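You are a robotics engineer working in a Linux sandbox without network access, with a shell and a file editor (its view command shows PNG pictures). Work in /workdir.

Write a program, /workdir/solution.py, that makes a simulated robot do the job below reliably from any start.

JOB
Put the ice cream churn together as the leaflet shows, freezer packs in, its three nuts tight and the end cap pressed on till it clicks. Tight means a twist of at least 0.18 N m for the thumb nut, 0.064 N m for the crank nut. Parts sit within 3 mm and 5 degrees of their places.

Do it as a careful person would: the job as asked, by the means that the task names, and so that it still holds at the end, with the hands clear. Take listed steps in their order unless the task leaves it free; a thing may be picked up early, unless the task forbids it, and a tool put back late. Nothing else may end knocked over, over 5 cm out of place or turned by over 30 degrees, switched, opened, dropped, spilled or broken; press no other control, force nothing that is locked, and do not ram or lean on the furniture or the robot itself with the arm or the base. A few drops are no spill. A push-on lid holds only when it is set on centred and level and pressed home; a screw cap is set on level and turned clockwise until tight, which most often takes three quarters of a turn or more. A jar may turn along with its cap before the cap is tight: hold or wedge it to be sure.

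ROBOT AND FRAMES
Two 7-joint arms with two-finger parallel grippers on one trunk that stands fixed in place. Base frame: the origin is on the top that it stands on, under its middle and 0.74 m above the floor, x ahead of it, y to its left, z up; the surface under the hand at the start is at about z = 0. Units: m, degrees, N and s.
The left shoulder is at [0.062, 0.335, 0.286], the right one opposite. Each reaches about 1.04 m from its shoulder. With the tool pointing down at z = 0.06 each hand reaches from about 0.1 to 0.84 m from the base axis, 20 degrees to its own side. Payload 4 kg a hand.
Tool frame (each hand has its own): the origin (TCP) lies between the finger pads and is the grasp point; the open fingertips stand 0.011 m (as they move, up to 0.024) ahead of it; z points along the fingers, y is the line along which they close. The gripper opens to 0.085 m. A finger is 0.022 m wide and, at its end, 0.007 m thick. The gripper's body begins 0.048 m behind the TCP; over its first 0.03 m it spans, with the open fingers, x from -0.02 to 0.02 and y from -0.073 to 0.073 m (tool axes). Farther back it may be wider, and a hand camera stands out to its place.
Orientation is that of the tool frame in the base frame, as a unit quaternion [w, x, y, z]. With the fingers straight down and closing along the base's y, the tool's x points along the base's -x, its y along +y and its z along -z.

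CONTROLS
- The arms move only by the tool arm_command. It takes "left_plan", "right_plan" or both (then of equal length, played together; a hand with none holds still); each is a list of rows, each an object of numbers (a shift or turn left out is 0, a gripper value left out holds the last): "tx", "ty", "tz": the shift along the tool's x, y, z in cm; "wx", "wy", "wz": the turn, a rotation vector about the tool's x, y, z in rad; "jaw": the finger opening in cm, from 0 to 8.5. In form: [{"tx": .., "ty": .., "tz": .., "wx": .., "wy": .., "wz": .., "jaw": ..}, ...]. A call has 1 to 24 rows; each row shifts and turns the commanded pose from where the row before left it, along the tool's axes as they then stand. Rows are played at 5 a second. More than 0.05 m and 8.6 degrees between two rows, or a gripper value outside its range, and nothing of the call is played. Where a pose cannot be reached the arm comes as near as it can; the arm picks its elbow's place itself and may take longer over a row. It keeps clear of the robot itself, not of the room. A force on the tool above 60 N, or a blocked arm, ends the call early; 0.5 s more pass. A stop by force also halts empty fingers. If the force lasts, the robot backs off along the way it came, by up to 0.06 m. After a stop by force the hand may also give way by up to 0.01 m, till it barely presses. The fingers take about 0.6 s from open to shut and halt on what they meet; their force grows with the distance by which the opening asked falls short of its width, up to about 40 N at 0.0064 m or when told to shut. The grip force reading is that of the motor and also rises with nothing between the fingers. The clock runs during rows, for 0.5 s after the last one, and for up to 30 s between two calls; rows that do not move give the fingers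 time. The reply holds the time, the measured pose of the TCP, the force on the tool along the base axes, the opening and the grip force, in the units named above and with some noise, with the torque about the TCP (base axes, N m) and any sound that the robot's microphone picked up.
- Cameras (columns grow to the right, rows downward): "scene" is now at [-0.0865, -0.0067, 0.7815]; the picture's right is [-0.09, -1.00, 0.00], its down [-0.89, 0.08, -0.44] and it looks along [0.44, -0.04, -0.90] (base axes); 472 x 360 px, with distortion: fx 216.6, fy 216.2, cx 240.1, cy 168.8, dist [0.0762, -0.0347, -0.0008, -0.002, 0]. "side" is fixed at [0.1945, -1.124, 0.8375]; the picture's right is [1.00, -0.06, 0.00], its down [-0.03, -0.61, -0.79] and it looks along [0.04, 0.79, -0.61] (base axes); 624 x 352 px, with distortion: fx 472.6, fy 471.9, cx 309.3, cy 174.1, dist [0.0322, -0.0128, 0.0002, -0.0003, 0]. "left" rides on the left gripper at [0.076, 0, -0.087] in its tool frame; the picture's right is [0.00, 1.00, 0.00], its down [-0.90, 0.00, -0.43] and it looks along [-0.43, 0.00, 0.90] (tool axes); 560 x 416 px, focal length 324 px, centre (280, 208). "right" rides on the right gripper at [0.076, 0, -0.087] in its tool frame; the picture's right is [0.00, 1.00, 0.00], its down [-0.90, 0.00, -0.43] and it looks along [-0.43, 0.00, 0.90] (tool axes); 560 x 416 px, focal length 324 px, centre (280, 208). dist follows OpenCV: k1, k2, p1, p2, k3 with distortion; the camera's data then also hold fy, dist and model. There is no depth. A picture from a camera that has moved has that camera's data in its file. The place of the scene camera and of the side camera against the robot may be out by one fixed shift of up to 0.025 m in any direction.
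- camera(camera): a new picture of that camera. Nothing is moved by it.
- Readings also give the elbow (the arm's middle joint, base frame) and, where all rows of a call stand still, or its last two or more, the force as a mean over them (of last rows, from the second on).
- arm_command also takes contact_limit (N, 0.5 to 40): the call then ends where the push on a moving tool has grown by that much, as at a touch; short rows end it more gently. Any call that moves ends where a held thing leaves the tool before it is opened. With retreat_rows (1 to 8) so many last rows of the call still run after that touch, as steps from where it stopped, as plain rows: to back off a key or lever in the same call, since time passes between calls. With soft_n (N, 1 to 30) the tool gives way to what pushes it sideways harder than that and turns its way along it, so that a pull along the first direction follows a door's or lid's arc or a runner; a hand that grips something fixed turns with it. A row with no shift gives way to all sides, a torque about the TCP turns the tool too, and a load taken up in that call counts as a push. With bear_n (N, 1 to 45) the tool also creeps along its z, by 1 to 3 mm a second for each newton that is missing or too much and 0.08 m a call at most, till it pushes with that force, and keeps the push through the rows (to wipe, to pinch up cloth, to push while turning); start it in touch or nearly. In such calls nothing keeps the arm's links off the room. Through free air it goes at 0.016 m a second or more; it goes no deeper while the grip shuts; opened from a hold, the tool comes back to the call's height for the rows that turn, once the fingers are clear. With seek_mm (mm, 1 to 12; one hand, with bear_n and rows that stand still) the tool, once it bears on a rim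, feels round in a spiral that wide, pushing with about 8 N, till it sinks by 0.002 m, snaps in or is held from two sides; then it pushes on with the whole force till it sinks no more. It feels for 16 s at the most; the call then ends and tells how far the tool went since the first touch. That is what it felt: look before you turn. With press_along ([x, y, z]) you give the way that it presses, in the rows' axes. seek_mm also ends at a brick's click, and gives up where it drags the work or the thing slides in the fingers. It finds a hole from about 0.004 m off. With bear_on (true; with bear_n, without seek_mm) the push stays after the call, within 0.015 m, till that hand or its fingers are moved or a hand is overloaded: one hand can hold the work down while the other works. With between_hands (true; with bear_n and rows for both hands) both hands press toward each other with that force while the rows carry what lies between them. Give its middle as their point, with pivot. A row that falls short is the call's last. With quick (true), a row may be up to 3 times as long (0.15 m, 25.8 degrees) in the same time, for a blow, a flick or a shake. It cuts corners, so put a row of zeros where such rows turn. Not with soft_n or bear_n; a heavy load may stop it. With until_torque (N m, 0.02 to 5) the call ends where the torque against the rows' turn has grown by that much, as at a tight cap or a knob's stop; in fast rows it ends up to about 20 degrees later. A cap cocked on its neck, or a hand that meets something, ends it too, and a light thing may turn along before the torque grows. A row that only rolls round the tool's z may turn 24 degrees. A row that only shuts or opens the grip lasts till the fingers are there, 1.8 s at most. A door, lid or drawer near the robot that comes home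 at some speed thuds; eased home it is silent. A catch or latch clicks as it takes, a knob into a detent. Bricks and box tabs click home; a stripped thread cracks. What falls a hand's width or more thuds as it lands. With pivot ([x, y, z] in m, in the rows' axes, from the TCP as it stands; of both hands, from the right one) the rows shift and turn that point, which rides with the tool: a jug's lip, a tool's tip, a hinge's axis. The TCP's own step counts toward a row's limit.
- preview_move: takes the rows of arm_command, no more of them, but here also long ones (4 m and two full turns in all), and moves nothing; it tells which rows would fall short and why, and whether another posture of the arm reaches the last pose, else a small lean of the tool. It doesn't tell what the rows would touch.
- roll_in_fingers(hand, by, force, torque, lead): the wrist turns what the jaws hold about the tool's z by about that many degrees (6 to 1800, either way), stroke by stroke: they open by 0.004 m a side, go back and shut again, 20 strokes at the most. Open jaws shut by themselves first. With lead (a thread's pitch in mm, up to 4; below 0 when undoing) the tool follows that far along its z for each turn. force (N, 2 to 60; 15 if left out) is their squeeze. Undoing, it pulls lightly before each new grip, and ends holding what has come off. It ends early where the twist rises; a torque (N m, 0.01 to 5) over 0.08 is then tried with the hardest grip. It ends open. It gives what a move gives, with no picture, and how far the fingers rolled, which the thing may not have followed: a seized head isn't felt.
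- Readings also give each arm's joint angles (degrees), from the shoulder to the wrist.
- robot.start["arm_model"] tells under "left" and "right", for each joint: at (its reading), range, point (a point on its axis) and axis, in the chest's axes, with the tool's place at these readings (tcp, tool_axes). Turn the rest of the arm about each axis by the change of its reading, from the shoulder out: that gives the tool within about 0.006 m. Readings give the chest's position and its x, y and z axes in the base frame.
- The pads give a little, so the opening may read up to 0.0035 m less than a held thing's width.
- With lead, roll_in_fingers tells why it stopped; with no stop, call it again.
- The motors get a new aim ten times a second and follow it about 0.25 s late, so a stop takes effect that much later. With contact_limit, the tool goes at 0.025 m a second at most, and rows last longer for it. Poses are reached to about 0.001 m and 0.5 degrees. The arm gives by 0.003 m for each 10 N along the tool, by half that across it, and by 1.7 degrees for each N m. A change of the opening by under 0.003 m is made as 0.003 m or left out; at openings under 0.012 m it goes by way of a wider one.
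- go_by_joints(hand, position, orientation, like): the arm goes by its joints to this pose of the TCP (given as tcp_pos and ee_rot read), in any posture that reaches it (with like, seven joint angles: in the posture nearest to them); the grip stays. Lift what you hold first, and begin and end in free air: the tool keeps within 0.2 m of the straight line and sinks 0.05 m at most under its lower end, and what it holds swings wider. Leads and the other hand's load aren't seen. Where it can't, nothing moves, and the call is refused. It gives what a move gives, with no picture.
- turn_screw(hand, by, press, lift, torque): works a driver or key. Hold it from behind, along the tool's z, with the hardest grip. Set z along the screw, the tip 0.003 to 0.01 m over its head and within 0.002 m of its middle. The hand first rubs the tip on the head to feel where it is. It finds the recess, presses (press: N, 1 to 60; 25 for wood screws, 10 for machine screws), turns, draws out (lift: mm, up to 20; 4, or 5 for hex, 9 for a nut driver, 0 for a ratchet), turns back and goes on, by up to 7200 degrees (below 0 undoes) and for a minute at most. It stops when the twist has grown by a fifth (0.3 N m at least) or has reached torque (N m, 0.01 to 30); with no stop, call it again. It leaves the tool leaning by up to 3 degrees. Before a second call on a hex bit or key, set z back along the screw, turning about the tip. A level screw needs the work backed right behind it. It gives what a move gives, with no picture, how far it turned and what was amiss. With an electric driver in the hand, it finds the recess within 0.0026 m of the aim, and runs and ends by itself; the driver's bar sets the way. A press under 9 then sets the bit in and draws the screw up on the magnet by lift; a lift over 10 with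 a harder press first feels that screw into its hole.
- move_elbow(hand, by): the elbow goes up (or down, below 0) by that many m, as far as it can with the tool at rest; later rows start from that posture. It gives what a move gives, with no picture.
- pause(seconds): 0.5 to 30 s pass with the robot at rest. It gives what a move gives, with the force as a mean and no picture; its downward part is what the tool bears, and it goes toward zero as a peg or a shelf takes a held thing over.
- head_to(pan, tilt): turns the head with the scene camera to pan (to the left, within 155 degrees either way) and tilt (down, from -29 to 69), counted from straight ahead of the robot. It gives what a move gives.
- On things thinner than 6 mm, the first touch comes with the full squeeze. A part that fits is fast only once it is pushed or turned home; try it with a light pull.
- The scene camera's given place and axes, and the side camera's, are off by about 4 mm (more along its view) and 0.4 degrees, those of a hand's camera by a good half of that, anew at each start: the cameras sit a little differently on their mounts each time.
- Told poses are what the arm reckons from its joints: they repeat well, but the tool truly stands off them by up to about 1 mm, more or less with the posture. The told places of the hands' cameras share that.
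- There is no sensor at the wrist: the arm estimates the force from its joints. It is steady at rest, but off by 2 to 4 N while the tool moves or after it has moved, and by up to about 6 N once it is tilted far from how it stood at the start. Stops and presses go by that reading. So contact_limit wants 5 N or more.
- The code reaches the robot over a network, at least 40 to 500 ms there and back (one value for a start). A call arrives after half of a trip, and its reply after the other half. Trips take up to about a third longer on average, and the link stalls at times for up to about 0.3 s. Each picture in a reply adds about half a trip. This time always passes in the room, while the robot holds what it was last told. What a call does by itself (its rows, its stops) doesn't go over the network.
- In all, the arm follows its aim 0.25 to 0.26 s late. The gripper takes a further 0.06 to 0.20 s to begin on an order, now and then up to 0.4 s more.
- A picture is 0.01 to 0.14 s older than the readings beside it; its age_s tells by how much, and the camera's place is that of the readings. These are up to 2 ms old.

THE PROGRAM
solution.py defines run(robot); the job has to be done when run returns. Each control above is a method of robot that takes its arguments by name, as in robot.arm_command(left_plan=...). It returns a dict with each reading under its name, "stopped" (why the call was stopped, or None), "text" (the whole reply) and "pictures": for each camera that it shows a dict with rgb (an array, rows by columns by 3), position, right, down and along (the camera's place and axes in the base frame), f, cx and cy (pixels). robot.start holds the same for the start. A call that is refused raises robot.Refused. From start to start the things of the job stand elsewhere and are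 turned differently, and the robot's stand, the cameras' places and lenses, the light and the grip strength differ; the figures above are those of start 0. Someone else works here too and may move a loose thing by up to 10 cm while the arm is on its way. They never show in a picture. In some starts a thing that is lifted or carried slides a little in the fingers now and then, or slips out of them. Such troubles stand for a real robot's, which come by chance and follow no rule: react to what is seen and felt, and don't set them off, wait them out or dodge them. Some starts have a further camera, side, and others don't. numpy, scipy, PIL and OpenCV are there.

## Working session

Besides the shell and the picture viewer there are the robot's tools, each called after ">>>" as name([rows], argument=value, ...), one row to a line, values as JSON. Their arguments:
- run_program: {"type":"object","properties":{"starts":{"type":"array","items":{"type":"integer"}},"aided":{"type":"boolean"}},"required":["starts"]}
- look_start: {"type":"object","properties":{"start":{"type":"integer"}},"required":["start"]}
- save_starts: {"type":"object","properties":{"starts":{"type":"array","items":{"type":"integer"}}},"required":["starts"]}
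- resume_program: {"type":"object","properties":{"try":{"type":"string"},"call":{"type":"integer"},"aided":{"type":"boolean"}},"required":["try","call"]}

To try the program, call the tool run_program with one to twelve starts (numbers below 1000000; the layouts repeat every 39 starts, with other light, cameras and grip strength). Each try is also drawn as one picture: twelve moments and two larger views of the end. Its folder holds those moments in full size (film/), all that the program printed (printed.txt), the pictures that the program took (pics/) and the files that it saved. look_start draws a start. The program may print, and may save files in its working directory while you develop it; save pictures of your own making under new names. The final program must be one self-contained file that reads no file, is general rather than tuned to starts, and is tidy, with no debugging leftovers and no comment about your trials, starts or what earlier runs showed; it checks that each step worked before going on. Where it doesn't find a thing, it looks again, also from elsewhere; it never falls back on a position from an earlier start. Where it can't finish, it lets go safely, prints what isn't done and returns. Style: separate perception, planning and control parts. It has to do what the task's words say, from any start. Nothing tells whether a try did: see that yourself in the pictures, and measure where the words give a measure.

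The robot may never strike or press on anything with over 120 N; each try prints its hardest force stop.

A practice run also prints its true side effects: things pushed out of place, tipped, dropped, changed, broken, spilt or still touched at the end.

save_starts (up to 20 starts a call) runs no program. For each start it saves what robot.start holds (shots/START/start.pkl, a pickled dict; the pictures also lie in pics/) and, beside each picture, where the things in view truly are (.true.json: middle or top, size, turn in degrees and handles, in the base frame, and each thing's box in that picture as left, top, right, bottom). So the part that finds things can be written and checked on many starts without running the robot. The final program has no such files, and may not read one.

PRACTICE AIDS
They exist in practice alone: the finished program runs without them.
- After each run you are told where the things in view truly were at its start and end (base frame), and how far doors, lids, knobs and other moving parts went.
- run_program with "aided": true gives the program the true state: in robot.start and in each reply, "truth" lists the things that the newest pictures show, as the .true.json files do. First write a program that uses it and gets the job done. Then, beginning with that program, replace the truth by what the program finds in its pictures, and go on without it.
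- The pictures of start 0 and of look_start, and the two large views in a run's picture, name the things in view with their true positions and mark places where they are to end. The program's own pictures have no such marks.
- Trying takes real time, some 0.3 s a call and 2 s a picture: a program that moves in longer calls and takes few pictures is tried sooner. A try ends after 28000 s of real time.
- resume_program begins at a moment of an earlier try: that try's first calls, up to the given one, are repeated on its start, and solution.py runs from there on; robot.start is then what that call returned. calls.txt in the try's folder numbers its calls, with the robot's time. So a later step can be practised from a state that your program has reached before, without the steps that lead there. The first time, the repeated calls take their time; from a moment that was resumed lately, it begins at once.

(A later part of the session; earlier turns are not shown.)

```bash
cd /workdir; cat dev/lib.py dev/kin0.py dev/base0.py dev/util1.py dev/data.py dev/padfit.py
```

```text
import glob,pickle,sys,time,json
import numpy as np, cv2
def loadsrc(g,upto='99'):
    for f in sorted(glob.glob('/workdir/src/*.py')):
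        if f.split('/')[-1][:2]<=upto: exec(compile(open(f).read(),f,'exec'),g)
loadsrc(globals())
from PIL import Image
np.set_printoptions(precision=4,suppress=True,linewidth=170)
TOLD={'left':make_pose((turn('z',90)@turn('x',-25.46))[:3,:3],[0.0748,0.0012,-0.0870]),'right':make_pose((turn('z',90)@turn('x',-25.48))[:3,:3],[0.0767,0.00095,-0.0861])}
def rawview(d,h,width=0.0853,mount=None):
    R=np.array([d['right'],d['down'],d['along']]).T; u,s,vt=np.linalg.svd(R)
    cam=make_pose(u@vt,d['position']); tool=cam@inverse(TOLD[h])
    v=View(np.ascontiguousarray(d['rgb']),cam if mount is None else tool@mount,d['f'],(d['cx']-0.5,d['cy']-0.5),tool,width); v.hand=h
    return v
def loadview(f,h=None,width=None,mounts=None):
    d=pickle.load(open(f,'rb')); h=h or d['hand']
    if width is None: width=d['width'] if 'width' in d else d['state'].get(h+'_width',0.0853)
    return rawview(d,h,width,mounts and mounts[h])
def overlay(view,items,scale=4,pad=12,box=None,grip=True,size=None):
    pts=[]
    for it in items:
        sh,pose=it[:2]
        c=Contours(sh,pose,view,(gripper_bodies(view) if grip else [])+[i[:2] for i in items if i is not it],2,3000); pts.append(c.pixels)
    allp=np.concatenate(pts)
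    if box is None:
        if len(allp)==0: allp=np.array([[0,0],[559,415.]])
        box=np.r_[np.maximum(allp.min(0)-pad,0),np.minimum(allp.max(0)+pad,[560,416])].astype(int)
    im=view.rgb[box[1]:box[3],box[0]:box[2]]
    if size: scale=size/max(im.shape[:2])
    im=cv2.resize(im,None,fx=scale,fy=scale,interpolation=cv2.INTER_CUBIC)
    cols=[(0,255,0),(255,0,255),(0,255,255),(255,255,0)]
    for k,p in enumerate(pts):
        for u in p:
            q=((u-box[:2]+0.5)*scale-0.5).round().astype(int); cv2.rectangle(im,tuple(q),tuple(q+(scale>2)),cols[k%4],-1)
    return im
def sheet(ims,out='/workdir/tmp/m.png',W=1800,labels=None):
    x=y=h=0; pos=[]
    for im in ims:
        if x+im.shape[1]>W and x: x=0;y+=h;h=0
        pos.append((x,y)); x+=im.shape[1]+2; h=max(h,im.shape[0]+2)
    S=np.zeros((y+h,max(p[0]+i.shape[1] for p,i in zip(pos,ims)),3),np.uint8)
    for k,((x,y),im) in enumerate(zip(pos,ims)):
        S[y:y+im.shape[0],x:x+im.shape[1]]=im
        if labels: cv2.putText(S,str(labels[k]),(x+2,y+12),0,0.42,(255,255,0),1,cv2.LINE_AA)
    Image.fromarray(S).save(out)
def wrap(a): return (a+180)%360-180
class Kin:
    def __init__(s,start,h):
        m=start['arm_model'][h]; c=np.array(start['chest position'])
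        P=np.array(m['point'])+c; A=np.array(m['axis']); q=np.array(m['at'])
        s.S=P[1]; s.L=[np.linalg.norm(P[3]-P[1]),np.linalg.norm(P[5]-P[3]),np.linalg.norm(np.array(m['tcp'])+c-P[5])]
        R=np.eye(3); s.sign=np.zeros(7)
        for i in range(7):
            ax=R[:,1 if i%2 else 2]; s.sign[i]=np.sign(ax@A[i]); R=R@(Ry if i%2 else Rz)(s.sign[i]*q[i])
        s.R0=R.T@np.array(m['tool_axes']).T; s.range=np.array(m['range'])
    def fk(s,q):
        R=np.eye(3);p=s.S.copy()
        for i in range(7):
            R=R@(Ry if i%2 else Rz)(s.sign[i]*q[i])
            if i%2: p=p+R[:,2]*s.L[i//2]
        return p,R@s.R0
    def ik(s,p,R):
        W=p-R[:,2]*s.L[2]; v=W-s.S; d=np.linalg.norm(v); n=v/d; a,b=s.L[:2]
        if d>a+b-0.01 or d<0.25: return None
        al=(a*a-b*b+d*d)/(2*d); h=np.sqrt(a*a-al*al)
        side=np.cross([0,0,1.],n); side/=np.linalg.norm(side); up=np.cross(n,side)
        az=np.degrees(np.arctan2(v[1],v[0])); best=None
        for ps in range(-40,41,5):
            u=(al*n+h*(np.cos(np.radians(ps))*up+np.sin(np.radians(ps))*side))/a; f=(v-a*u)/b
            q1=np.degrees(np.arctan2(u[1],u[0])); q2=np.degrees(np.arccos(u[2]))
            if abs(wrap(q1-az))>90: q1=wrap(q1+180); q2=-q2
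            M=Rz(q1)@Ry(q2); g=M.T@f; q3=np.degrees(np.arctan2(g[1],g[0])); q4=np.degrees(np.arccos(g[2]))
            M=M@Rz(q3)@Ry(q4); N=M.T@R@s.R0.T
            q5=np.degrees(np.arctan2(N[1,2],N[0,2])); q6=np.degrees(np.arccos(np.clip(N[2,2],-1,1)))
            if abs(q5)>90: q5=wrap(q5+180); q6=-q6
            K=(Rz(q5)@Ry(q6)).T@N; q7=np.degrees(np.arctan2(K[1,0],K[0,0]))
            q=np.array([q1,q2,q3,q4,q5,q6,q7])*s.sign
            if (q<s.range[:,0]+3).any() or (q>s.range[:,1]-3).any(): continue
            c=(ps/30)**2+(q3/60)**2+(q5/60)**2
            if best is None or c<best[0]: best=(c,q)
        return None if best is None else best[1]
def tool(yaw,pitch=0):
    "tool x toward yaw; pitch>0 swings the fingers toward tool x"
    return Rz(yaw)@Ry(-pitch)@np.diag([1.,-1,-1])
import numpy as np, pickle, time
from scipy.spatial.transform import Rotation as Rot
from PIL import Image
def q2R(q): return Rot.from_quat([q[1],q[2],q[3],q[0]]).as_matrix()
def R2q(R):
    x,y,z,w=Rot.from_matrix(R).as_quat(); return [float(w),float(x),float(y),float(z)]
def Rz(d): return Rot.from_euler('z',d,degrees=True).as_matrix()
def Ry(d): return Rot.from_euler('y',d,degrees=True).as_matrix()
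def Rx(d): return Rot.from_euler('x',d,degrees=True).as_matrix()
DOWN=np.diag([-1.,1,-1])
CAM=np.array([0.076,0,-0.087])
CAMZ=np.array([-0.432,0,0.902])
class B:
    def __init__(s,robot):
        s.r=robot; s.last=robot.start; s.n=0
    def pose(s,h): return np.array(s.last[h+'_tcp_pos']),q2R(s.last[h+'_ee_rot'])
    def call(s,name,**k):
        t=time.time(); r=getattr(s.r,name)(**k)
        if 'left_tcp_pos' in r: s.last=r
        return r
    def rows(s,p0,R0,p,R,step=0.045,ang=8.0,n=None):
        rv=Rot.from_matrix(R0.T@R).as_rotvec()
        if n is None: n=int(max(1,np.ceil(np.linalg.norm(p-p0)/step),np.ceil(np.degrees(np.linalg.norm(rv))/ang)))
        out=[]
        for i in range(n):
            Ri=R0@Rot.from_rotvec(rv*i/n).as_matrix()
            d=Ri.T@(p-p0)/n*100
            out.append(dict(tx=float(d[0]),ty=float(d[1]),tz=float(d[2]),wx=float(rv[0]/n),wy=float(rv[1]/n),wz=float(rv[2]/n)))
        return out
    def move(s,h,p,R=None,jaw=None,step=0.045,**k):
        p0,R0=s.pose(h); p=np.array(p,float)
        if R is None: R=R0
        rows=s.rows(p0,R0,p,R,step)
        if jaw is not None: rows[0]['jaw']=jaw*100
        for i in range(0,len(rows),24):
            r=s.call('arm_command',**{h+'_plan':rows[i:i+24]},**k)
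            if r['stopped']: print('STOP',r['stopped']); break
        p1,R1=s.pose(h)
        e=np.linalg.norm(p1-p); a=np.degrees(Rot.from_matrix(R1.T@R).magnitude())
        if e>0.002 or a>1: print('err',h,np.round(p,3),round(e,4),round(a,1))
        return r
    def jaw(s,h,w):
        return s.call('arm_command',**{h+'_plan':[dict(jaw=w*100)]})
    def snap(s,cam,name):
        r=s.call('camera',camera=cam); pic=r['pictures'][cam]
        Image.fromarray(np.asarray(pic['rgb'])).save(name+'.png')
        d=dict(pic); d['state']={k:v for k,v in r.items() if k not in('pictures','text')}
        pickle.dump(d,open(name+'.pkl','wb')); return pic
    def look(s,h,target,dist,R,name):
        c=np.array(target)-dist*(R@CAMZ); s.move(h,c-R@CAM,R); return s.snap(h,name)
class X(B):
    def __init__(s,robot):
        B.__init__(s,robot); s.K={h:Kin(robot.start,h) for h in('left','right')}; s.log=open('log.txt','w')
    def say(s,*a): print(*a,file=s.log,flush=True)
    def go(s,h,p,R):
        p=np.array(p,float); q=s.K[h].ik(p,R)
        if q is None: s.say('noik',h,p); return
        try: s.call('go_by_joints',hand=h,position=p.tolist(),orientation=R2q(R),like=q.tolist())
        except s.r.Refused as e: s.say('refused',e)
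    def shot(s,h,name):
        pic=s.snap(h,name); d=dict(pic); d['hand']=h; d['state']={k:v for k,v in s.last.items() if k not in('pictures','text')}; pickle.dump(d,open(name+'.pkl','wb'))
    def inf(s,h,t):
        l=s.last; s.say(t,l['time'],l[h+'_tcp_pos'],'F',l[h+'_wrist_force'],'T',l[h+'_torque'],'w',l[h+'_width'],l[h+'_finger_force'],l['stopped'],[x for x in l['text'].split('\n') if not x.startswith(('left','right','time','chest','head'))])
    def mv(s,h,p,R=None,**k):
        p0,R0=s.pose(h); p=np.array(p,float)
        if R is None: R=R0
        rows=s.rows(p0,R0,p,R,k.pop('step',0.045))
        if 'jaw' in k: rows[0]['jaw']=k.pop('jaw')*100
        if 'contact_limit' not in k: rows.append({})
        for i in range(0,len(rows),24):
            r=s.call('arm_command',**{h+'_plan':rows[i:i+24]},**k)
            if r['stopped']: s.inf(h,'stop'); break
        return r
def tip(w): return 0.011+np.sqrt(0.0571**2-(w/2-0.0049)**2)-0.0432
from pfit import *
import padfit
def mount(views):
    vs=[]
    for v in views:
        u=View(v.rgb,TOLD[v.hand],v.focal,v.centre,None,v.opening); vs.append(u)
    f=fit_shape(padfit.pads(padfit.P,vs[0]),np.eye(4),vs,freedom(.003,.004,.3,.3))
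    return inverse(f.pose)@TOLD[views[0].hand]
def mounts(s):
    d=pickle.load(open(f'/workdir/shots/{s}/start.pkl','rb'))
    return {h:mount([rawview(d['pictures'][h],h)]) for h in('left','right')}
M0=mounts(0); M2=mounts(2)
def V5(n): return loadview(f'/workdir/runs/005_start0/{n}.pkl','left' if n[:-1] in('can','shaft','pack','lid','nut') else 'right',0.0853,M0)
def V8(n): return loadview(f'/workdir/runs/008_start2/{n}.pkl',mounts=M2)
def at(x,y,z,yaw=0): return shift(x,y,z)@turn('z',yaw)
from pfit import *
def pads(P,v):
    opening=v.opening
    s=Shape(); a=opening/2/MM+P['da']; tip=fingertip(opening)/MM+P.get('dz%d'%round(opening*1000),0); r=P['r']; hw=P['hw']; L=P['L']
    arc=[(hw-r+r*np.cos(t),tip-r+r*np.sin(t)) for t in np.linspace(0,np.pi/2,4)]
    out=[(-hw,tip-L),(hw,tip-L)]+arc+[(-x,z) for x,z in arc[::-1]]+[(-hw,tip-L)]
    for sg in(1,-1):
        y=sg*a; y1=sg*(a+P['rub']); y2=sg*(a+P['t'])
        L3=[((x0,y,z0),(x1,y,z1)) for (x0,z0),(x1,z1) in zip(out,out[1:])]
        L3+=[((hw,y1,tip-L),(hw,y1,tip-r)),((hw,y2,tip-L),(hw,y2,tip-r)),((hw,y1,tip-L),(hw,y2,tip-L)),((hw-0.2*r,y1,tip-0.4*r+P['tt']),(hw-0.2*r,y2,tip-0.4*r+P['tt']))]
        s.edges+=list(np.array(L3)*MM)
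    s.triangles=[np.array([[0,0,0],[0,0,1e-4],[1e-4,0,0]])+[0,0,0.0]]
    s=s.finish(0.7); s.middle=np.array([0.076,0,-0.087]); s.radius=0.03
    return s
pads.perview=True
P=dict(da=0.0,r=4.5,hw=11,L=37.45,t=6.68,rub=1.5,tt=-0.1)
if __name__=='__main__':
    insts=[]
    for s in range(39):
        d=pickle.load(open(f'/workdir/shots/{s}/start.pkl','rb'))
        for h in('left','right'):
            v=rawview(d['pictures'][h],h); v.camera=TOLD[h]; v.tool=None
            sp=freedom(.002,.002,.25,.25); f=fit_shape(pads(P,v),np.eye(4),[v],sp*1.3)
            insts.append(dict(pose=f.pose,views=[v],spread=sp,grip=False,sup=f.support,h=h,tot=np.r_[f.pose[:3,3]/0.002,0,0,0]))
    print(np.sort([i['sup'] for i in insts]).round(2))
    P=pfit(pads,P,['da','r','hw','L','t','rub','tt'],insts,rounds=4)
    for h in('left','right'):
        S=[]
        for I in insts:
            if I['h']!=h: continue
            v=I['views'][0]; f=fit_shape(pads(P,v),np.eye(4),[v],sp*1.3); M=inverse(f.pose)@TOLD[h]
            S.append(np.r_[M[:3,3]*1000,np.degrees(step_of(f.pose)[3:]),f.support])
        S=np.array(S); print(h,S.mean(0).round(2),S.std(0).round(2),S[:,-1].min(),S[0].round(2))
    I=insts[0]
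    for w,n in((0.0543,54),(0.0284,28),(0.0105,10)):
        v=loadview(f'/workdir/runs/006_start0/own{n}.pkl','left',w); v.camera=TOLD['left']; v.tool=None
        f=fit_shape(pads(P,v),I['pose'],[v],freedom(.001,.001,.01,.01)); print(n,(f.pose[:3,3]-I['pose'][:3,3])*1000,f.support)
    v=I['views'][0]
    sheet([overlay(v,[(pads(P,v),I['pose'])],4,box=np.array(b),grip=False) for b in([65,245,180,416],[380,245,495,416])])
```

```bash
cd /workdir; cat dev/m1.py dev/m2.py dev/pfit.py dev/mont.py dev/e5.py dev/e4.py; ls start0/pics runs/004_start0 runs/005_start0 runs/007_start5 runs/008_start2
```

```text
from data import *
def tub(P):
    s=Shape().lathe([(0,0),(P['Rb'],0),(P['R'],P['H']),(P['Ri'],P['H']),(P['Rf'],P['F']),(0,P['F'])],sides=64)
    s.lathe([(P['ro'],P['F']),(P['ro'],P['rh']),(P['ri'],P['rh']),(P['ri'],P['F'])],sides=48,smooth=(0,3))
    for a in (45,135,225,315):
        s.tube((P['sox'],P['soy']),(P['six'],P['siy']),P['F'],P['sh'],turn('z',a)@shift(P['sr']))
    for a in (0,180):
        T=turn('z',a)@shift(P['d'])
        s.lathe([(0,P['lz']),(P['pr'],P['lz']),(P['pr'],P['pz']),(0,P['pz'])],T)
        s.lathe([(P['tr'],P['pz']),(P['tr'],P['tz']-1),(P['tr']-1,P['tz']),(0,P['tz'])],T,smooth=(1,))
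        s.prism([(89,P['lz0']),(P['lx'],P['lz']-P['lt']),(P['lx'],P['lz']),(89,P['lz'])],-P['ly'],P['ly'],turn('z',a)@turn('x',90))
    return s.finish(1.5)
P=dict(Rb=88,R=90.3,H=128.7,Ri=82,Rf=80,F=8,ro=48.9,ri=45.3,rh=20,sox=14,soy=30.5,six=11.5,siy=28,sh=35,sr=64,d=104,lz=122,pr=9,pz=148,tr=3,tz=168,lz0=95,lx=116,lt=4,ly=12)
vs=[V5(n) for n in('tub0','tub1','tub2','tub3','tub4','stud')]
I=dict(pose=at(.268,-.034,0,13),views=vs,spread=freedom(.002,.0001,.01,1))
I['pose']=fit_shape(tub(P),I['pose'],vs,I['spread']).pose
if len(sys.argv)>1: P.update(eval(sys.argv[1]))
P=pfit(tub,P,list(P),[I],rounds=6,tols=(2.5,2.5,2,1.4,1,.8),prior=3); print(P,desc(I['pose']))
sh=tub(P)
sheet([overlay(v,[(sh,I['pose'])],size=620) for v in vs],W=1900)
from data import *
def free(T,views,t=.002,z=.0001,lean=.01,spin=2): return dict(pose=T,views=views,spread=freedom(t,z,lean,spin))
def held(name,obj,yaw=0):
    pre=V8(name+'_held'); rel=inverse(pre.tool)@obj
    out=[]
    h2=V8(name+'_held2'); out.append(free(h2.tool@rel,[h2],.001,.001,1,1))
    st=pickle.load(open(f'/workdir/runs/008_start2/{name}_side.pkl','rb')); 
    for k in('_side','_under'):
        st=pickle.load(open(f'/workdir/runs/008_start2/{name}{k}.pkl','rb'))['state']; h=pre.hand; q=st[h+'_ee_rot']
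        T=make_pose(Rotation.from_quat(q[1:]+q[:1]).as_matrix(),st[h+'_tcp_pos'])
        v=V8(name+k); d=free(T@rel,[v],.0012,.0012,1,1); d['blockers']=[(gripper_shape(round(2000*st[h+'_width'])),T)]; out.append(d)
    return out
ims=[];labels=[]
def do(name,make,P,insts,fixed=(),show=3,size=300):
    if len(sys.argv)>1 and name not in sys.argv[1:]: return
    for I in insts: I['pose']=fit_shape(make(P),I['pose'],I['views'],I['spread'],I.get('blockers',())).pose
    print(name,end=' ')
    P=pfit(make,P,[k for k in P if k not in fixed],insts,rounds=6,tols=(2.5,2.5,2,1.4,1,.8),prior=2,verbose=False); print(P,desc(insts[0]['pose']))
    sh=make(P); l=[(I['pose'],v) for I in insts for v in I['views']]
    for T,v in (l if show>=len(l) else l[:1]+l[-show+1:]): ims.append(overlay(v,[(sh,T)],size=size,pad=6)); labels.append(name)
def can(P): return Shape().lathe([(0,0),(P['R']-1,0),(P['R'],1),(P['R'],P['H']),(P['Ri'],P['H']),(P['Ri'],P['F']),(0,P['F'])],sides=48,smooth=(1,5)).lathe([(P['so'],P['F']),(P['so'],P['sh']),(P['si'],P['sh']),(P['si'],P['F'])],smooth=(0,)).finish(1.2)
def shaft(P): return Shape().lathe([(0,0),(P['pr']-1,0),(P['pr'],1.5),(P['pr'],P['c0'])],smooth=(2,3)).lathe([(0,P['c0']),(10,P['c0']),(10,P['c1']),(0,P['c1'])]).box((4,4),P['c1'],P['sq']).lathe([(P['tr'],P['sq']),(P['tr'],179),(P['tr']-1,180),(0,180)],smooth=(0,1)).finish(.7)
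def paddle(P):
    s=Shape().tube((P['o'],P['o']),(P['i'],P['i']),0,P['H'])
    for a in(0,90,180,270): s.box(((P['R']-P['o'])/2,P['t']),P['z0'],P['z1'],turn('z',a)@shift((P['R']+P['o'])/2))
    return s.finish(.8)
def lid(P): return Shape().lathe([(P['h'],P['u']),(P['si'],P['u']),(P['si'],0),(P['so']-P['ch'],0),(P['so'],P['ch']),(P['so'],P['d0']),(P['R'],P['d0']),(P['R'],P['d1']),(P['b'],P['d1']),(P['b'],P['H']),(P['h2'],P['H']),(P['h'],P['H']-1),(P['h'],P['u'])],sides=48,smooth=(12,)).finish(1)
def pack(P):
    s=Shape(); r=P['r']; a,b,H=P['a'],P['b'],P['H']
    s.box((a-r*.3,b-r*.3),r*.3,H-r*.3); s.edges=[]
    c=np.array([(x,y,z) for x in(-a+r,a-r) for y in(-b+r,b-r) for z in(r,H-r)])*MM
    s.walls+=[(p,q,r*MM,r*MM) for p,q in itertools.combinations(c,2) if (abs(p-q)>1e-6).sum()==1]
    return s.lathe([(P['c'],H),(P['c'],110-P['cc']),(P['c']-P['cc'],110),(0,110)],smooth=(1,)).finish(1)
def bridge(P):
    s=Shape(); d=P['d']; a0=np.arcsin(P['w0']/P['Rc']); a1=np.arcsin(P['w1']/P['Re'])
    q=[(d+P['Re']*np.cos(t),P['Re']*np.sin(t)) for t in np.linspace(0.1,np.pi-a1,10)]+[(P['Rc']*np.cos(t),P['Rc']*np.sin(t)) for t in np.linspace(a0,np.pi/2-.1,5)]
    h=q+[(-x,y) for x,y in q[::-1]]; s.prism(h+[(x,-y) for x,y in h[::-1]],0,P['H'],smooth=True)
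    for x,r in((0,P['hc']),(d,P['he']),(-d,P['he'])): s.lathe([(r,P['H'])],shift(x))
    return s.finish(1)
def nut(P): return Shape().lathe([(P['h'],0),(P['b'],0),(P['b'],P['z']),(P['R'],P['z']),(P['R'],P['H']),(P['h'],P['H']),(P['h'],0)],smooth=(6,)).finish(.7)
def grip(P): return Shape().lathe([(P['h'],0),(P['r0'],0),(P['r1'],P['z1']),(P['r2'],P['z2']),(P['r3'],45),(P['h2'],45),(P['h'],44),(P['h'],0)],smooth=(2,3,7)).finish(.7)
def crank(P):
    s=Shape().tube((P['o'],P['o']),(P['i'],P['i']),0,P['H']).box(((P['L']-P['o'])/2,P['w']),P['z0'],P['z1'],shift((P['L']+P['o'])/2))
    return s.lathe([(P['r'],P['z1']),(P['r'],P['T']-1),(P['r']-1,P['T']),(0,P['T'])],shift(P['d']),smooth=(1,)).finish(.8)
def dome(P): return Shape().lathe([(0,0),(P['R'],0),(P['R'],P['z']),(P['r'],P['H']),(0,P['H'])]).finish(.6)
if __name__=='__main__':
    do('can',can,dict(R=44,H=118,Ri=41,F=3,so=8,sh=15,si=5),[free(at(.406,.334,.008),[V5('can0')]),free(at(.424,.351,.008),[V8('can_pre'),V8('can_held')])]+held('can',at(.424,.351,.008))[:2],show=4)
    do('shaft',shaft,dict(pr=4,c0=14,c1=17,sq=170,tr=3),[free(at(.462,.15,.011),[V5('shaft1'),V5('shaft2'),V5('stud'),V5('shaft0')],lean=.3),free(at(.462,.15,.011),[V8('shaft_pre')],lean=.3)]+held('shaft',at(.462,.15,.011)),show=4)
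    R5=[V5(n) for n in('paddle0','paddle1','bridge1','crank0','crank1','grip0','bush0','green0')]
    do('paddle',paddle,dict(o=8,i=5,H=28,R=38,t=1.5,z0=2,z1=20),[free(at(.35,-.306,.008,-46),R5[:6]),free(at(.25,-.304,.008,-46),[R5[6],R5[0],R5[1]])],size=400)
    do('lid',lid,dict(h=6.5,h2=7,u=6,si=37,so=40.5,ch=1.5,d0=6,R=46,d1=9,b=14,H=22),[free(at(.28,.26,.008),[V8('lid_pre'),V8('lid_held')]),free(at(.096,.175,0),[V5('lid0'),V5('lid1')])]+held('lid',at(.28,.26,.008)),show=4,size=400)
    do('pack',pack,dict(a=27,b=10.5,H=96,r=2.5,c=8.5,cc=1),[free(at(.22,.15,.008,90),[V8('pack_pre'),V8('pack_held')]),free(at(.314,.192,.008,-105),[V5('pack0'),V5('pack1'),V5('shaft0')])]+held('pack',at(.22,.15,.008,90)))
    do('bridge',bridge,dict(d=104,Re=13,Rc=19,w0=15,w1=9,H=8,hc=9.5,he=4.5),[free(at(.353,-.211,.018,-1),[V5('bridge0'),V5('bridge1'),V5('paddle0'),V5('crank1'),V5('tub1')])],show=2,size=600)
    do('nut',nut,dict(h=3.5,b=8,z=4,R=12.7,H=14),[free(at(.285,.35,.008),[V8('nut_pre'),V8('nut_held')])]+held('nut',at(.285,.35,.008)),size=200)
    do('bush',nut,dict(h=6,b=9,z=8,R=14,H=18),[free(at(.233,-.378,.008),R5[3:]+R5[:1])],size=200,fixed=('b',))
    do('grip',grip,dict(h=5,h2=5.5,r0=9.5,r1=11.3,z1=15,r2=11.6,z2=28,r3=10),[free(at(.435,-.425,.008),R5[3:6]),free(at(.466,-.382,.008),[V8('grip_pre'),V8('grip_held')])]+held('grip',at(.466,-.382,.008)),size=250)
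    do('crank',crank,dict(o=11,i=4.5,H=14,L=78,w=8,z0=0,z1=8,r=4,T=64,d=70),[free(at(.327,-.393,.008,-1)@shift(-.0335),R5[3:]+R5[:2],spin=3)],size=400,fixed=('z0',))
    def tri(px):
        A=np.zeros((3,3));b=np.zeros(3)
        for v,u in px: r=v.ray(np.array(u)); Q=np.eye(3)-np.outer(r,r); A+=Q; b+=Q@v.eye
        return np.linalg.solve(A,b)
    g=tri([(R5[3],(357,71)),(R5[4],(380,34)),(R5[7],(259,190))]); c=tri([(R5[3],(193,117)),(R5[4],(181,102)),(R5[7],(62,247))]); print(g,c)
    do('green',dome,dict(R=13,z=17,r=10.5,H=22),[free(at(g[0],g[1],.008),R5[3:],t=.003)],size=200,show=4)
    do('cap',dome,dict(R=8.5,z=10,r=6,H=13),[free(at(c[0],c[1],.008),R5[3:6]+R5[7:],t=.003)],size=200,show=4)
    sheet(ims,W=1900,labels=labels)
from lib import *
from scipy.optimize import least_squares
def matches(shape,pose,view,blockers=(),tol=1.2,grip=True):
    c=Contours(shape,pose,view,list(blockers)+(gripper_bodies(view) if grip else []),4,700)
    if len(c.pixels)==0: return None
    off,w=nearest_edges(c.strength,np.zeros(len(c.pixels)),tol)
    ok=w>0.05
    return dict(px=(c.pixels+off[:,None]*c.normals)[ok],n=c.normals[ok],w=w[ok],p=apply(inverse(pose),c.points)[ok])
def resid(shape,pose,view,m):
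    pts,tan=shape.contours(apply(inverse(pose),view.eye))
    _,i=cKDTree(pts).query(m['p']); p=apply(pose,pts[i]); t=tan[i]@pose[:3,:3].T
    u=view.project(p); a=unit(view.project(p+1e-4*t)-u); n=a[:,::-1]*[-1,1]; n*=np.sign((n*m['n']).sum(1))[:,None]
    return ((m['px']-u)*n).sum(1)*np.sqrt(m['w'])
def pfit(make,P,free,insts,rounds=4,tols=(2,1.4,1,0.8),prior=1.5,verbose=True):
    """insts: list of dict(pose,views,spread,[blockers]); make(P,view)->Shape"""
    P=dict(P)
    for r in range(rounds):
        cache={}
        def sh(Q,v,key):
            k=(key,round(v.opening,4) if getattr(make,'perview',0) else 0)
            if k not in cache: cache[k]=make(Q,v) if getattr(make,'perview',0) else make(Q)
            return cache[k]
        H=np.eye(len(free))/prior**2*1.0; g=np.zeros(len(free)); keep=[]; allr=[]
        for I in insts:
            Jp=[];Jx=[];R=[]
            for v in I['views']:
                s0=sh(P,v,''); m=matches(s0,I['pose'],v,I.get('blockers',()),tols[min(r,len(tols)-1)],I.get('grip',True))
                if m is None or len(m['w'])<5: continue
                r0=resid(s0,I['pose'],v,m); R.append(r0)
                Jp.append(np.array([np.clip((resid(sh({**P,k:P[k]+0.05},v,k),I['pose'],v,m)-r0)/0.05,-8,8) for k in free]).T.reshape(len(r0),-1))
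                piv=shift(*apply(I['pose'],s0.middle))
                Jx.append(np.array([(resid(s0,piv@nudge(I['spread'][:,k]*0.02)@inverse(piv)@I['pose'],v,m)-r0)/0.02 for k in range(6)]).T)
            if not R: continue
            R=np.concatenate(R);Jp=np.concatenate(Jp);Jx=np.concatenate(Jx); allr.append(R)
            w=1/(1+(R/0.7)**2); I.setdefault('tot',np.zeros(6))
            A=(Jx.T*w)@Jx+np.eye(6); Bm=(Jx.T*w)@Jp; b=(Jx.T*w)@R+I['tot']
            H+=(Jp.T*w)@Jp-Bm.T@np.linalg.solve(A,Bm); g+=(Jp.T*w)@R-Bm.T@np.linalg.solve(A,b); keep.append((I,A,Bm,b,piv))
        dp=-np.linalg.solve(H,g) if len(free) else np.zeros(0)
        for k,d in zip(free,dp): P[k]=round(float(P[k]+d),2)
        for I,A,Bm,b,piv in keep:
            dx=-np.linalg.solve(A,b+Bm@dp); I['tot']=I['tot']+dx; I['pose']=piv@nudge(I['spread']@dx)@inverse(piv)@I['pose']
    if verbose: print('rms',np.sqrt((np.concatenate(allr)**2).mean()).round(3),{k:(P[k],round(float(s),2)) for k,s in zip(free,np.sqrt(np.diag(np.linalg.inv(H))))})
    return P
def desc(T): return f"{(T[:3,3]*1000).round(1)} tilt {tilt_of(T):.1f} yaw {yaw_of(T):.1f}"
import sys
from PIL import Image, ImageDraw
def mont(files,out,cols=3,scale=1.0,rot=0,crop=None):
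    ims=[]
    for f in files:
        im=Image.open(f).convert('RGB')
        if crop: im=im.crop(crop)
        if rot: im=im.rotate(rot,expand=True)
        im=im.resize((int(im.width*scale),int(im.height*scale)),Image.LANCZOS)
        ImageDraw.Draw(im).text((3,3),f.split('/')[-1],fill=(255,255,0)); ims.append(im)
    w=max(i.width for i in ims);h=max(i.height for i in ims)
    W=Image.new('RGB',(w*min(cols,len(ims)),h*((len(ims)+cols-1)//cols)))
    for i,im in enumerate(ims): W.paste(im,((i%cols)*w,(i//cols)*h))
    W.save(out)
if __name__=='__main__':
    import argparse
    a=argparse.ArgumentParser(); a.add_argument('files',nargs='+'); a.add_argument('-o',default='/workdir/tmp/m.png'); a.add_argument('-c',type=int,default=3); a.add_argument('-s',type=float,default=1); a.add_argument('-r',type=int,default=0); a.add_argument('--crop')
    a=a.parse_args(); mont(a.files,a.o,a.c,a.s,a.r,tuple(map(int,a.crop.split(','))) if a.crop else None)
def run(robot):
    b=X(robot)
    def show(h,o,name,p,yaw,w,open_,drop,put=True):
        sg=1 if h=='left' else -1
        b.mv(h,[p[0],p[1],0.27],tool(yaw),jaw=open_); b.mv(h,[p[0],p[1],p[2]+0.06]); b.shot(h,name+'_pre')
        b.mv(h,[p[0],p[1],p[2]+tip(w)],step=0.02); b.jaw(h,0); b.inf(h,name); b.shot(h,name+'_held')
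        b.mv(h,[p[0],p[1],0.33]); y=sg*0.06
        b.mv(h,[0.42,y,0.34+drop],tool(sg*90)); b.inf(h,name); b.shot(h,name+'_held2'); b.shot(o,name+'_side')
        b.mv(h,[0.42,y-sg*0.005,0.34+drop],tool(sg*90,-38)); b.shot(o,name+'_under')
        b.mv(h,[0.42,y,0.34+drop],tool(sg*90))
        b.mv(h,[p[0],p[1],0.33],tool(yaw)); b.mv(h,[p[0],p[1],p[2]+tip(w)+0.01]); b.mv(h,[p[0],p[1],p[2]+tip(w)+0.0005]); b.jaw(h,open_); b.mv(h,[p[0],p[1],0.27])
    def observe(o,d):
        sg=1 if o=='left' else -1
        R=tool(sg*90,-64); c=np.array([0.42,sg*(d-0.06),0.315]); b.go(o,c-R@CAM,R)
    b.go('left',[0.40,0.35,0.33],tool(0)); b.go('right',[0.42,-0.3,0.35],tool(0))
    observe('right',0.19)
    show('left','right','lid',[0.28,0.26,0.019],0,0.028,0.05,0)
    show('left','right','pack',[0.22,0.15,0.108],0,0.018,0.04,0.04)
    show('left','right','nut',[0.285,0.35,0.010],0,0.026,0.05,0)
    show('left','right','shaft',[0.462,0.15,0.15],0,0.008,0.04,0.12)
    b.mv('left',[0.40,0.35,0.33],tool(0))
    b.go('right',[0.42,-0.3,0.3],tool(0)); observe('left',0.17)
    show('right','left','bush',[0.225,-0.385,0.017],0,0.028,0.05,0)
    b.mv('right',[0.36,-0.42,0.2],tool(0)); b.shot('right','board')
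    show('right','left','grip',[0.466,-0.382,0.035],0,0.023,0.05,0.01)
    show('right','left','paddle',[0.24,-0.31,0.014],-45,0.076,0.085,0.0)
    b.mv('right',[0.33,-0.45,0.12],tool(-30)); r=robot.camera(camera='right'); b.say([(t['name'],t['centre']) for t in r['truth']])
    b.mv('right',[0.33,-0.45,0.3])
    b.go('left',[0.40,0.35,0.33],tool(0)); observe('right',0.24)
    show('left','right','can',[0.424,0.351-0.043,0.106],0,0.002,0.04,0.06)
def both(b,goal,quick=False):
    P={h:b.pose(h) for h in goal}
    n=max(len(b.rows(*P[h],np.array(goal[h][0]),goal[h][1],0.049*(2 if quick else 1),8.5*(2 if quick else 1))) for h in goal)
    plans={h+'_plan':b.rows(*P[h],np.array(goal[h][0]),goal[h][1],n=n)+[{}] for h in goal}
    r=b.call('arm_command',quick=quick,**plans)
    for h in goal:
        e=np.linalg.norm(b.pose(h)[0]-goal[h][0])
        if e>0.003: print('short',h,goal[h][0],round(e,4),r['text'][:200])
def snap(b,h,name):
    pic=b.snap(h,name); d=dict(pic); d['hand']=h; d['tcp']=b.last[h+'_tcp_pos']; d['rot']=b.last[h+'_ee_rot']; d['width']=b.last[h+'_width']; pickle.dump(d,open(name+'.pkl','wb'))
def run(robot):
    b=B(robot); t0=time.time()
    z=0.36
    # left: looks to -y on the way out, right the same in the mirror
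    seq=[((0.40,0.15,90),(0.40,-0.62,-90)),((0.40,0.42,90),(0.40,-0.38,-90)),((0.40,0.70,90),(0.40,-0.12,-90)),
         ((0.36,0.62,0),(0.42,-0.2,0)),
         ((0.30,0.55,-90),(0.30,0.0,90)),((0.30,0.28,-90),(0.30,-0.26,90)),((0.30,0.02,-90),(0.30,-0.48,90))]
    for i,(l,r) in enumerate(seq):
        both(b,{'left':([l[0],l[1],z],tool(l[2])),'right':([r[0],r[1],z],tool(r[2]))},True)
        snap(b,'left',f's{i}l'); snap(b,'right',f's{i}r')
    print(b.last['time'],round(time.time()-t0),np.round(b.last['left_joint angles']),np.round(b.last['right_joint angles']))
    if abs(robot.start['left_tcp_pos'][0]-0.3683)<0.001:
        for i in range(6):
            b.call('arm_command',right_plan=[dict(tx=0.02,tz=0.02)]); print(b.last['right_tcp_pos'],end='')
        b.move('right',[0.4,-0.58,0.1],tool(0)); b.jaw('right',0); b.move('right',[0.4,-0.58,0.035])
        def inf(t): print(t,b.last['time'],b.last['right_tcp_pos'],b.last['right_wrist_force'],b.last['stopped'])
        inf('pre'); r=b.call('arm_command',right_plan=[dict(tz=0.5)]*6,contact_limit=6); inf('touch'); print(r['text'][:250])
        b.call('arm_command',right_plan=[dict(tz=0)]*2); inf('still')
        b.call('arm_command',right_plan=[dict(tz=0.5)]); inf('+5')
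        b.call('arm_command',right_plan=[dict(tz=0)]*2); inf('still')
        b.call('arm_command',right_plan=[dict(tz=-2)]); inf('-20')
        r=b.call('arm_command',right_plan=[dict(tz=1.2)]); inf('+12')
        r=b.call('arm_command',right_plan=[dict(tz=0)]*8,bear_n=15); inf('bear');print(r['text'][:250])
        b.call('arm_command',right_plan=[dict(tz=0)]*2); inf('still')
        b.call('arm_command',right_plan=[dict(tz=-2)]); inf('-20')
runs/004_start0:
calls.txt
film
film.png
leaf00.pkl
leaf00.png
leaf01.pkl
leaf01.png
leaf02.pkl
leaf02.png
leaf10.pkl
leaf10.png
leaf11.pkl
leaf11.png
leaf12.pkl
leaf12.png
leaf20.pkl
leaf20.png
leaf21.pkl
leaf21.png
leaf22.pkl
leaf22.png
overview.pkl
overview.png
pics
printed.txt
solution.py

runs/005_start0:
bridge0.pkl
bridge0.png
bridge1.pkl
bridge1.png
bush0.pkl
bush0.png
bush1.pkl
bush1.png
calls.txt
can0.pkl
can0.png
can1.pkl
can1.png
cap0.pkl
cap0.png
cap1.pkl
cap1.png
crank0.pkl
crank0.png
crank1.pkl
crank1.png
film
film.png
green0.pkl
green0.png
green1.pkl
green1.png
grip0.pkl
grip0.png
grip1.pkl
grip1.png
lid0.pkl
lid0.png
lid1.pkl
lid1.png
nut0.pkl
nut0.png
nut1.pkl
nut1.png
pack0.pkl
pack0.png
pack1.pkl
pack1.png
paddle0.pkl
paddle0.png
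paddle1.pkl
paddle1.png
pics
printed.txt
scene.pkl
scene.png
shaft0.pkl
shaft0.png
shaft1.pkl
shaft1.png
shaft2.pkl
shaft2.png
solution.py
stud.pkl
stud.png
tub0.pkl
tub0.png
tub1.pkl
tub1.png
tub2.pkl
tub2.png
tub3.pkl
tub3.png
tub4.pkl
tub4.png

runs/007_start5:
calls.txt
film
film.png
pics
printed.txt
s0l.pkl
s0l.png
s0r.pkl
s0r.png
s1l.pkl
s1l.png
s1r.pkl
s1r.png
s2l.pkl
s2l.png
s2r.pkl
s2r.png
s3l.pkl
s3l.png
s3r.pkl
s3r.png
s4l.pkl
s4l.png
s4r.pkl
s4r.png
s5l.pkl
s5l.png
s5r.pkl
s5r.png
s6l.pkl
s6l.png
s6r.pkl
s6r.png
solution.py

runs/008_start2:
board.pkl
board.png
bush_held.pkl
bush_held.png
bush_held2.pkl
bush_held2.png
bush_pre.pkl
bush_pre.png
bush_side.pkl
bush_side.png
bush_under.pkl
bush_under.png
calls.txt
can_held.pkl
can_held.png
can_held2.pkl
can_held2.png
can_pre.pkl
can_pre.png
can_side.pkl
can_side.png
can_under.pkl
can_under.png
film
film.png
grip_held.pkl
grip_held.png
grip_held2.pkl
grip_held2.png
grip_pre.pkl
grip_pre.png
grip_side.pkl
grip_side.png
grip_under.pkl
grip_under.png
lid_held.pkl
lid_held.png
lid_held2.pkl
lid_held2.png
lid_pre.pkl
lid_pre.png
lid_side.pkl
lid_side.png
lid_under.pkl
lid_under.png
log.txt
nut_held.pkl
nut_held.png
nut_held2.pkl
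nut_held2.png
nut_pre.pkl
nut_pre.png
nut_side.pkl
nut_side.png
nut_under.pkl
nut_under.png
pack_held.pkl
pack_held.png
pack_held2.pkl
pack_held2.png
pack_pre.pkl
pack_pre.png
pack_side.pkl
pack_side.png
pack_under.pkl
pack_under.png
paddle_held.pkl
paddle_held.png
paddle_held2.pkl
paddle_held2.png
paddle_pre.pkl
paddle_pre.png
paddle_side.pkl
paddle_side.png
paddle_under.pkl
paddle_under.png
pics
printed.txt
shaft_held.pkl
shaft_held.png
shaft_held2.pkl
shaft_held2.png
shaft_pre.pkl
shaft_pre.png
shaft_side.pkl
shaft_side.png
shaft_under.pkl
shaft_under.png
solution.py

start0/pics:
000_left.json
000_left.png
000_right.json
000_right.png
000_scene.json
000_scene.png
000_side.json
000_side.png
```

View /workdir/start0/pics/000_scene.png

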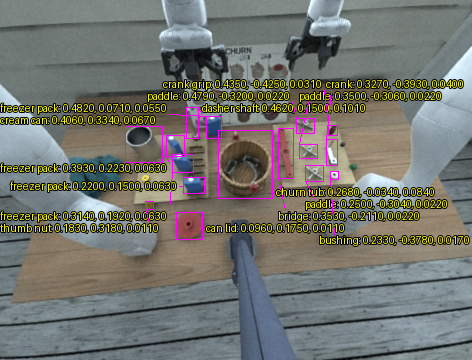

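```bash
cd /workdir; python dev/mont.py runs/004_start0/leaf0?.png runs/004_start0/leaf1?.png runs/004_start0/leaf2?.png -c 3 -o tmp/m.png; python dev/mont.py runs/007_start5/s?l.png runs/007_start5/s?r.png -c 4 -s 0.85 -o tmp/m2.png
```

```text
(no output)
```

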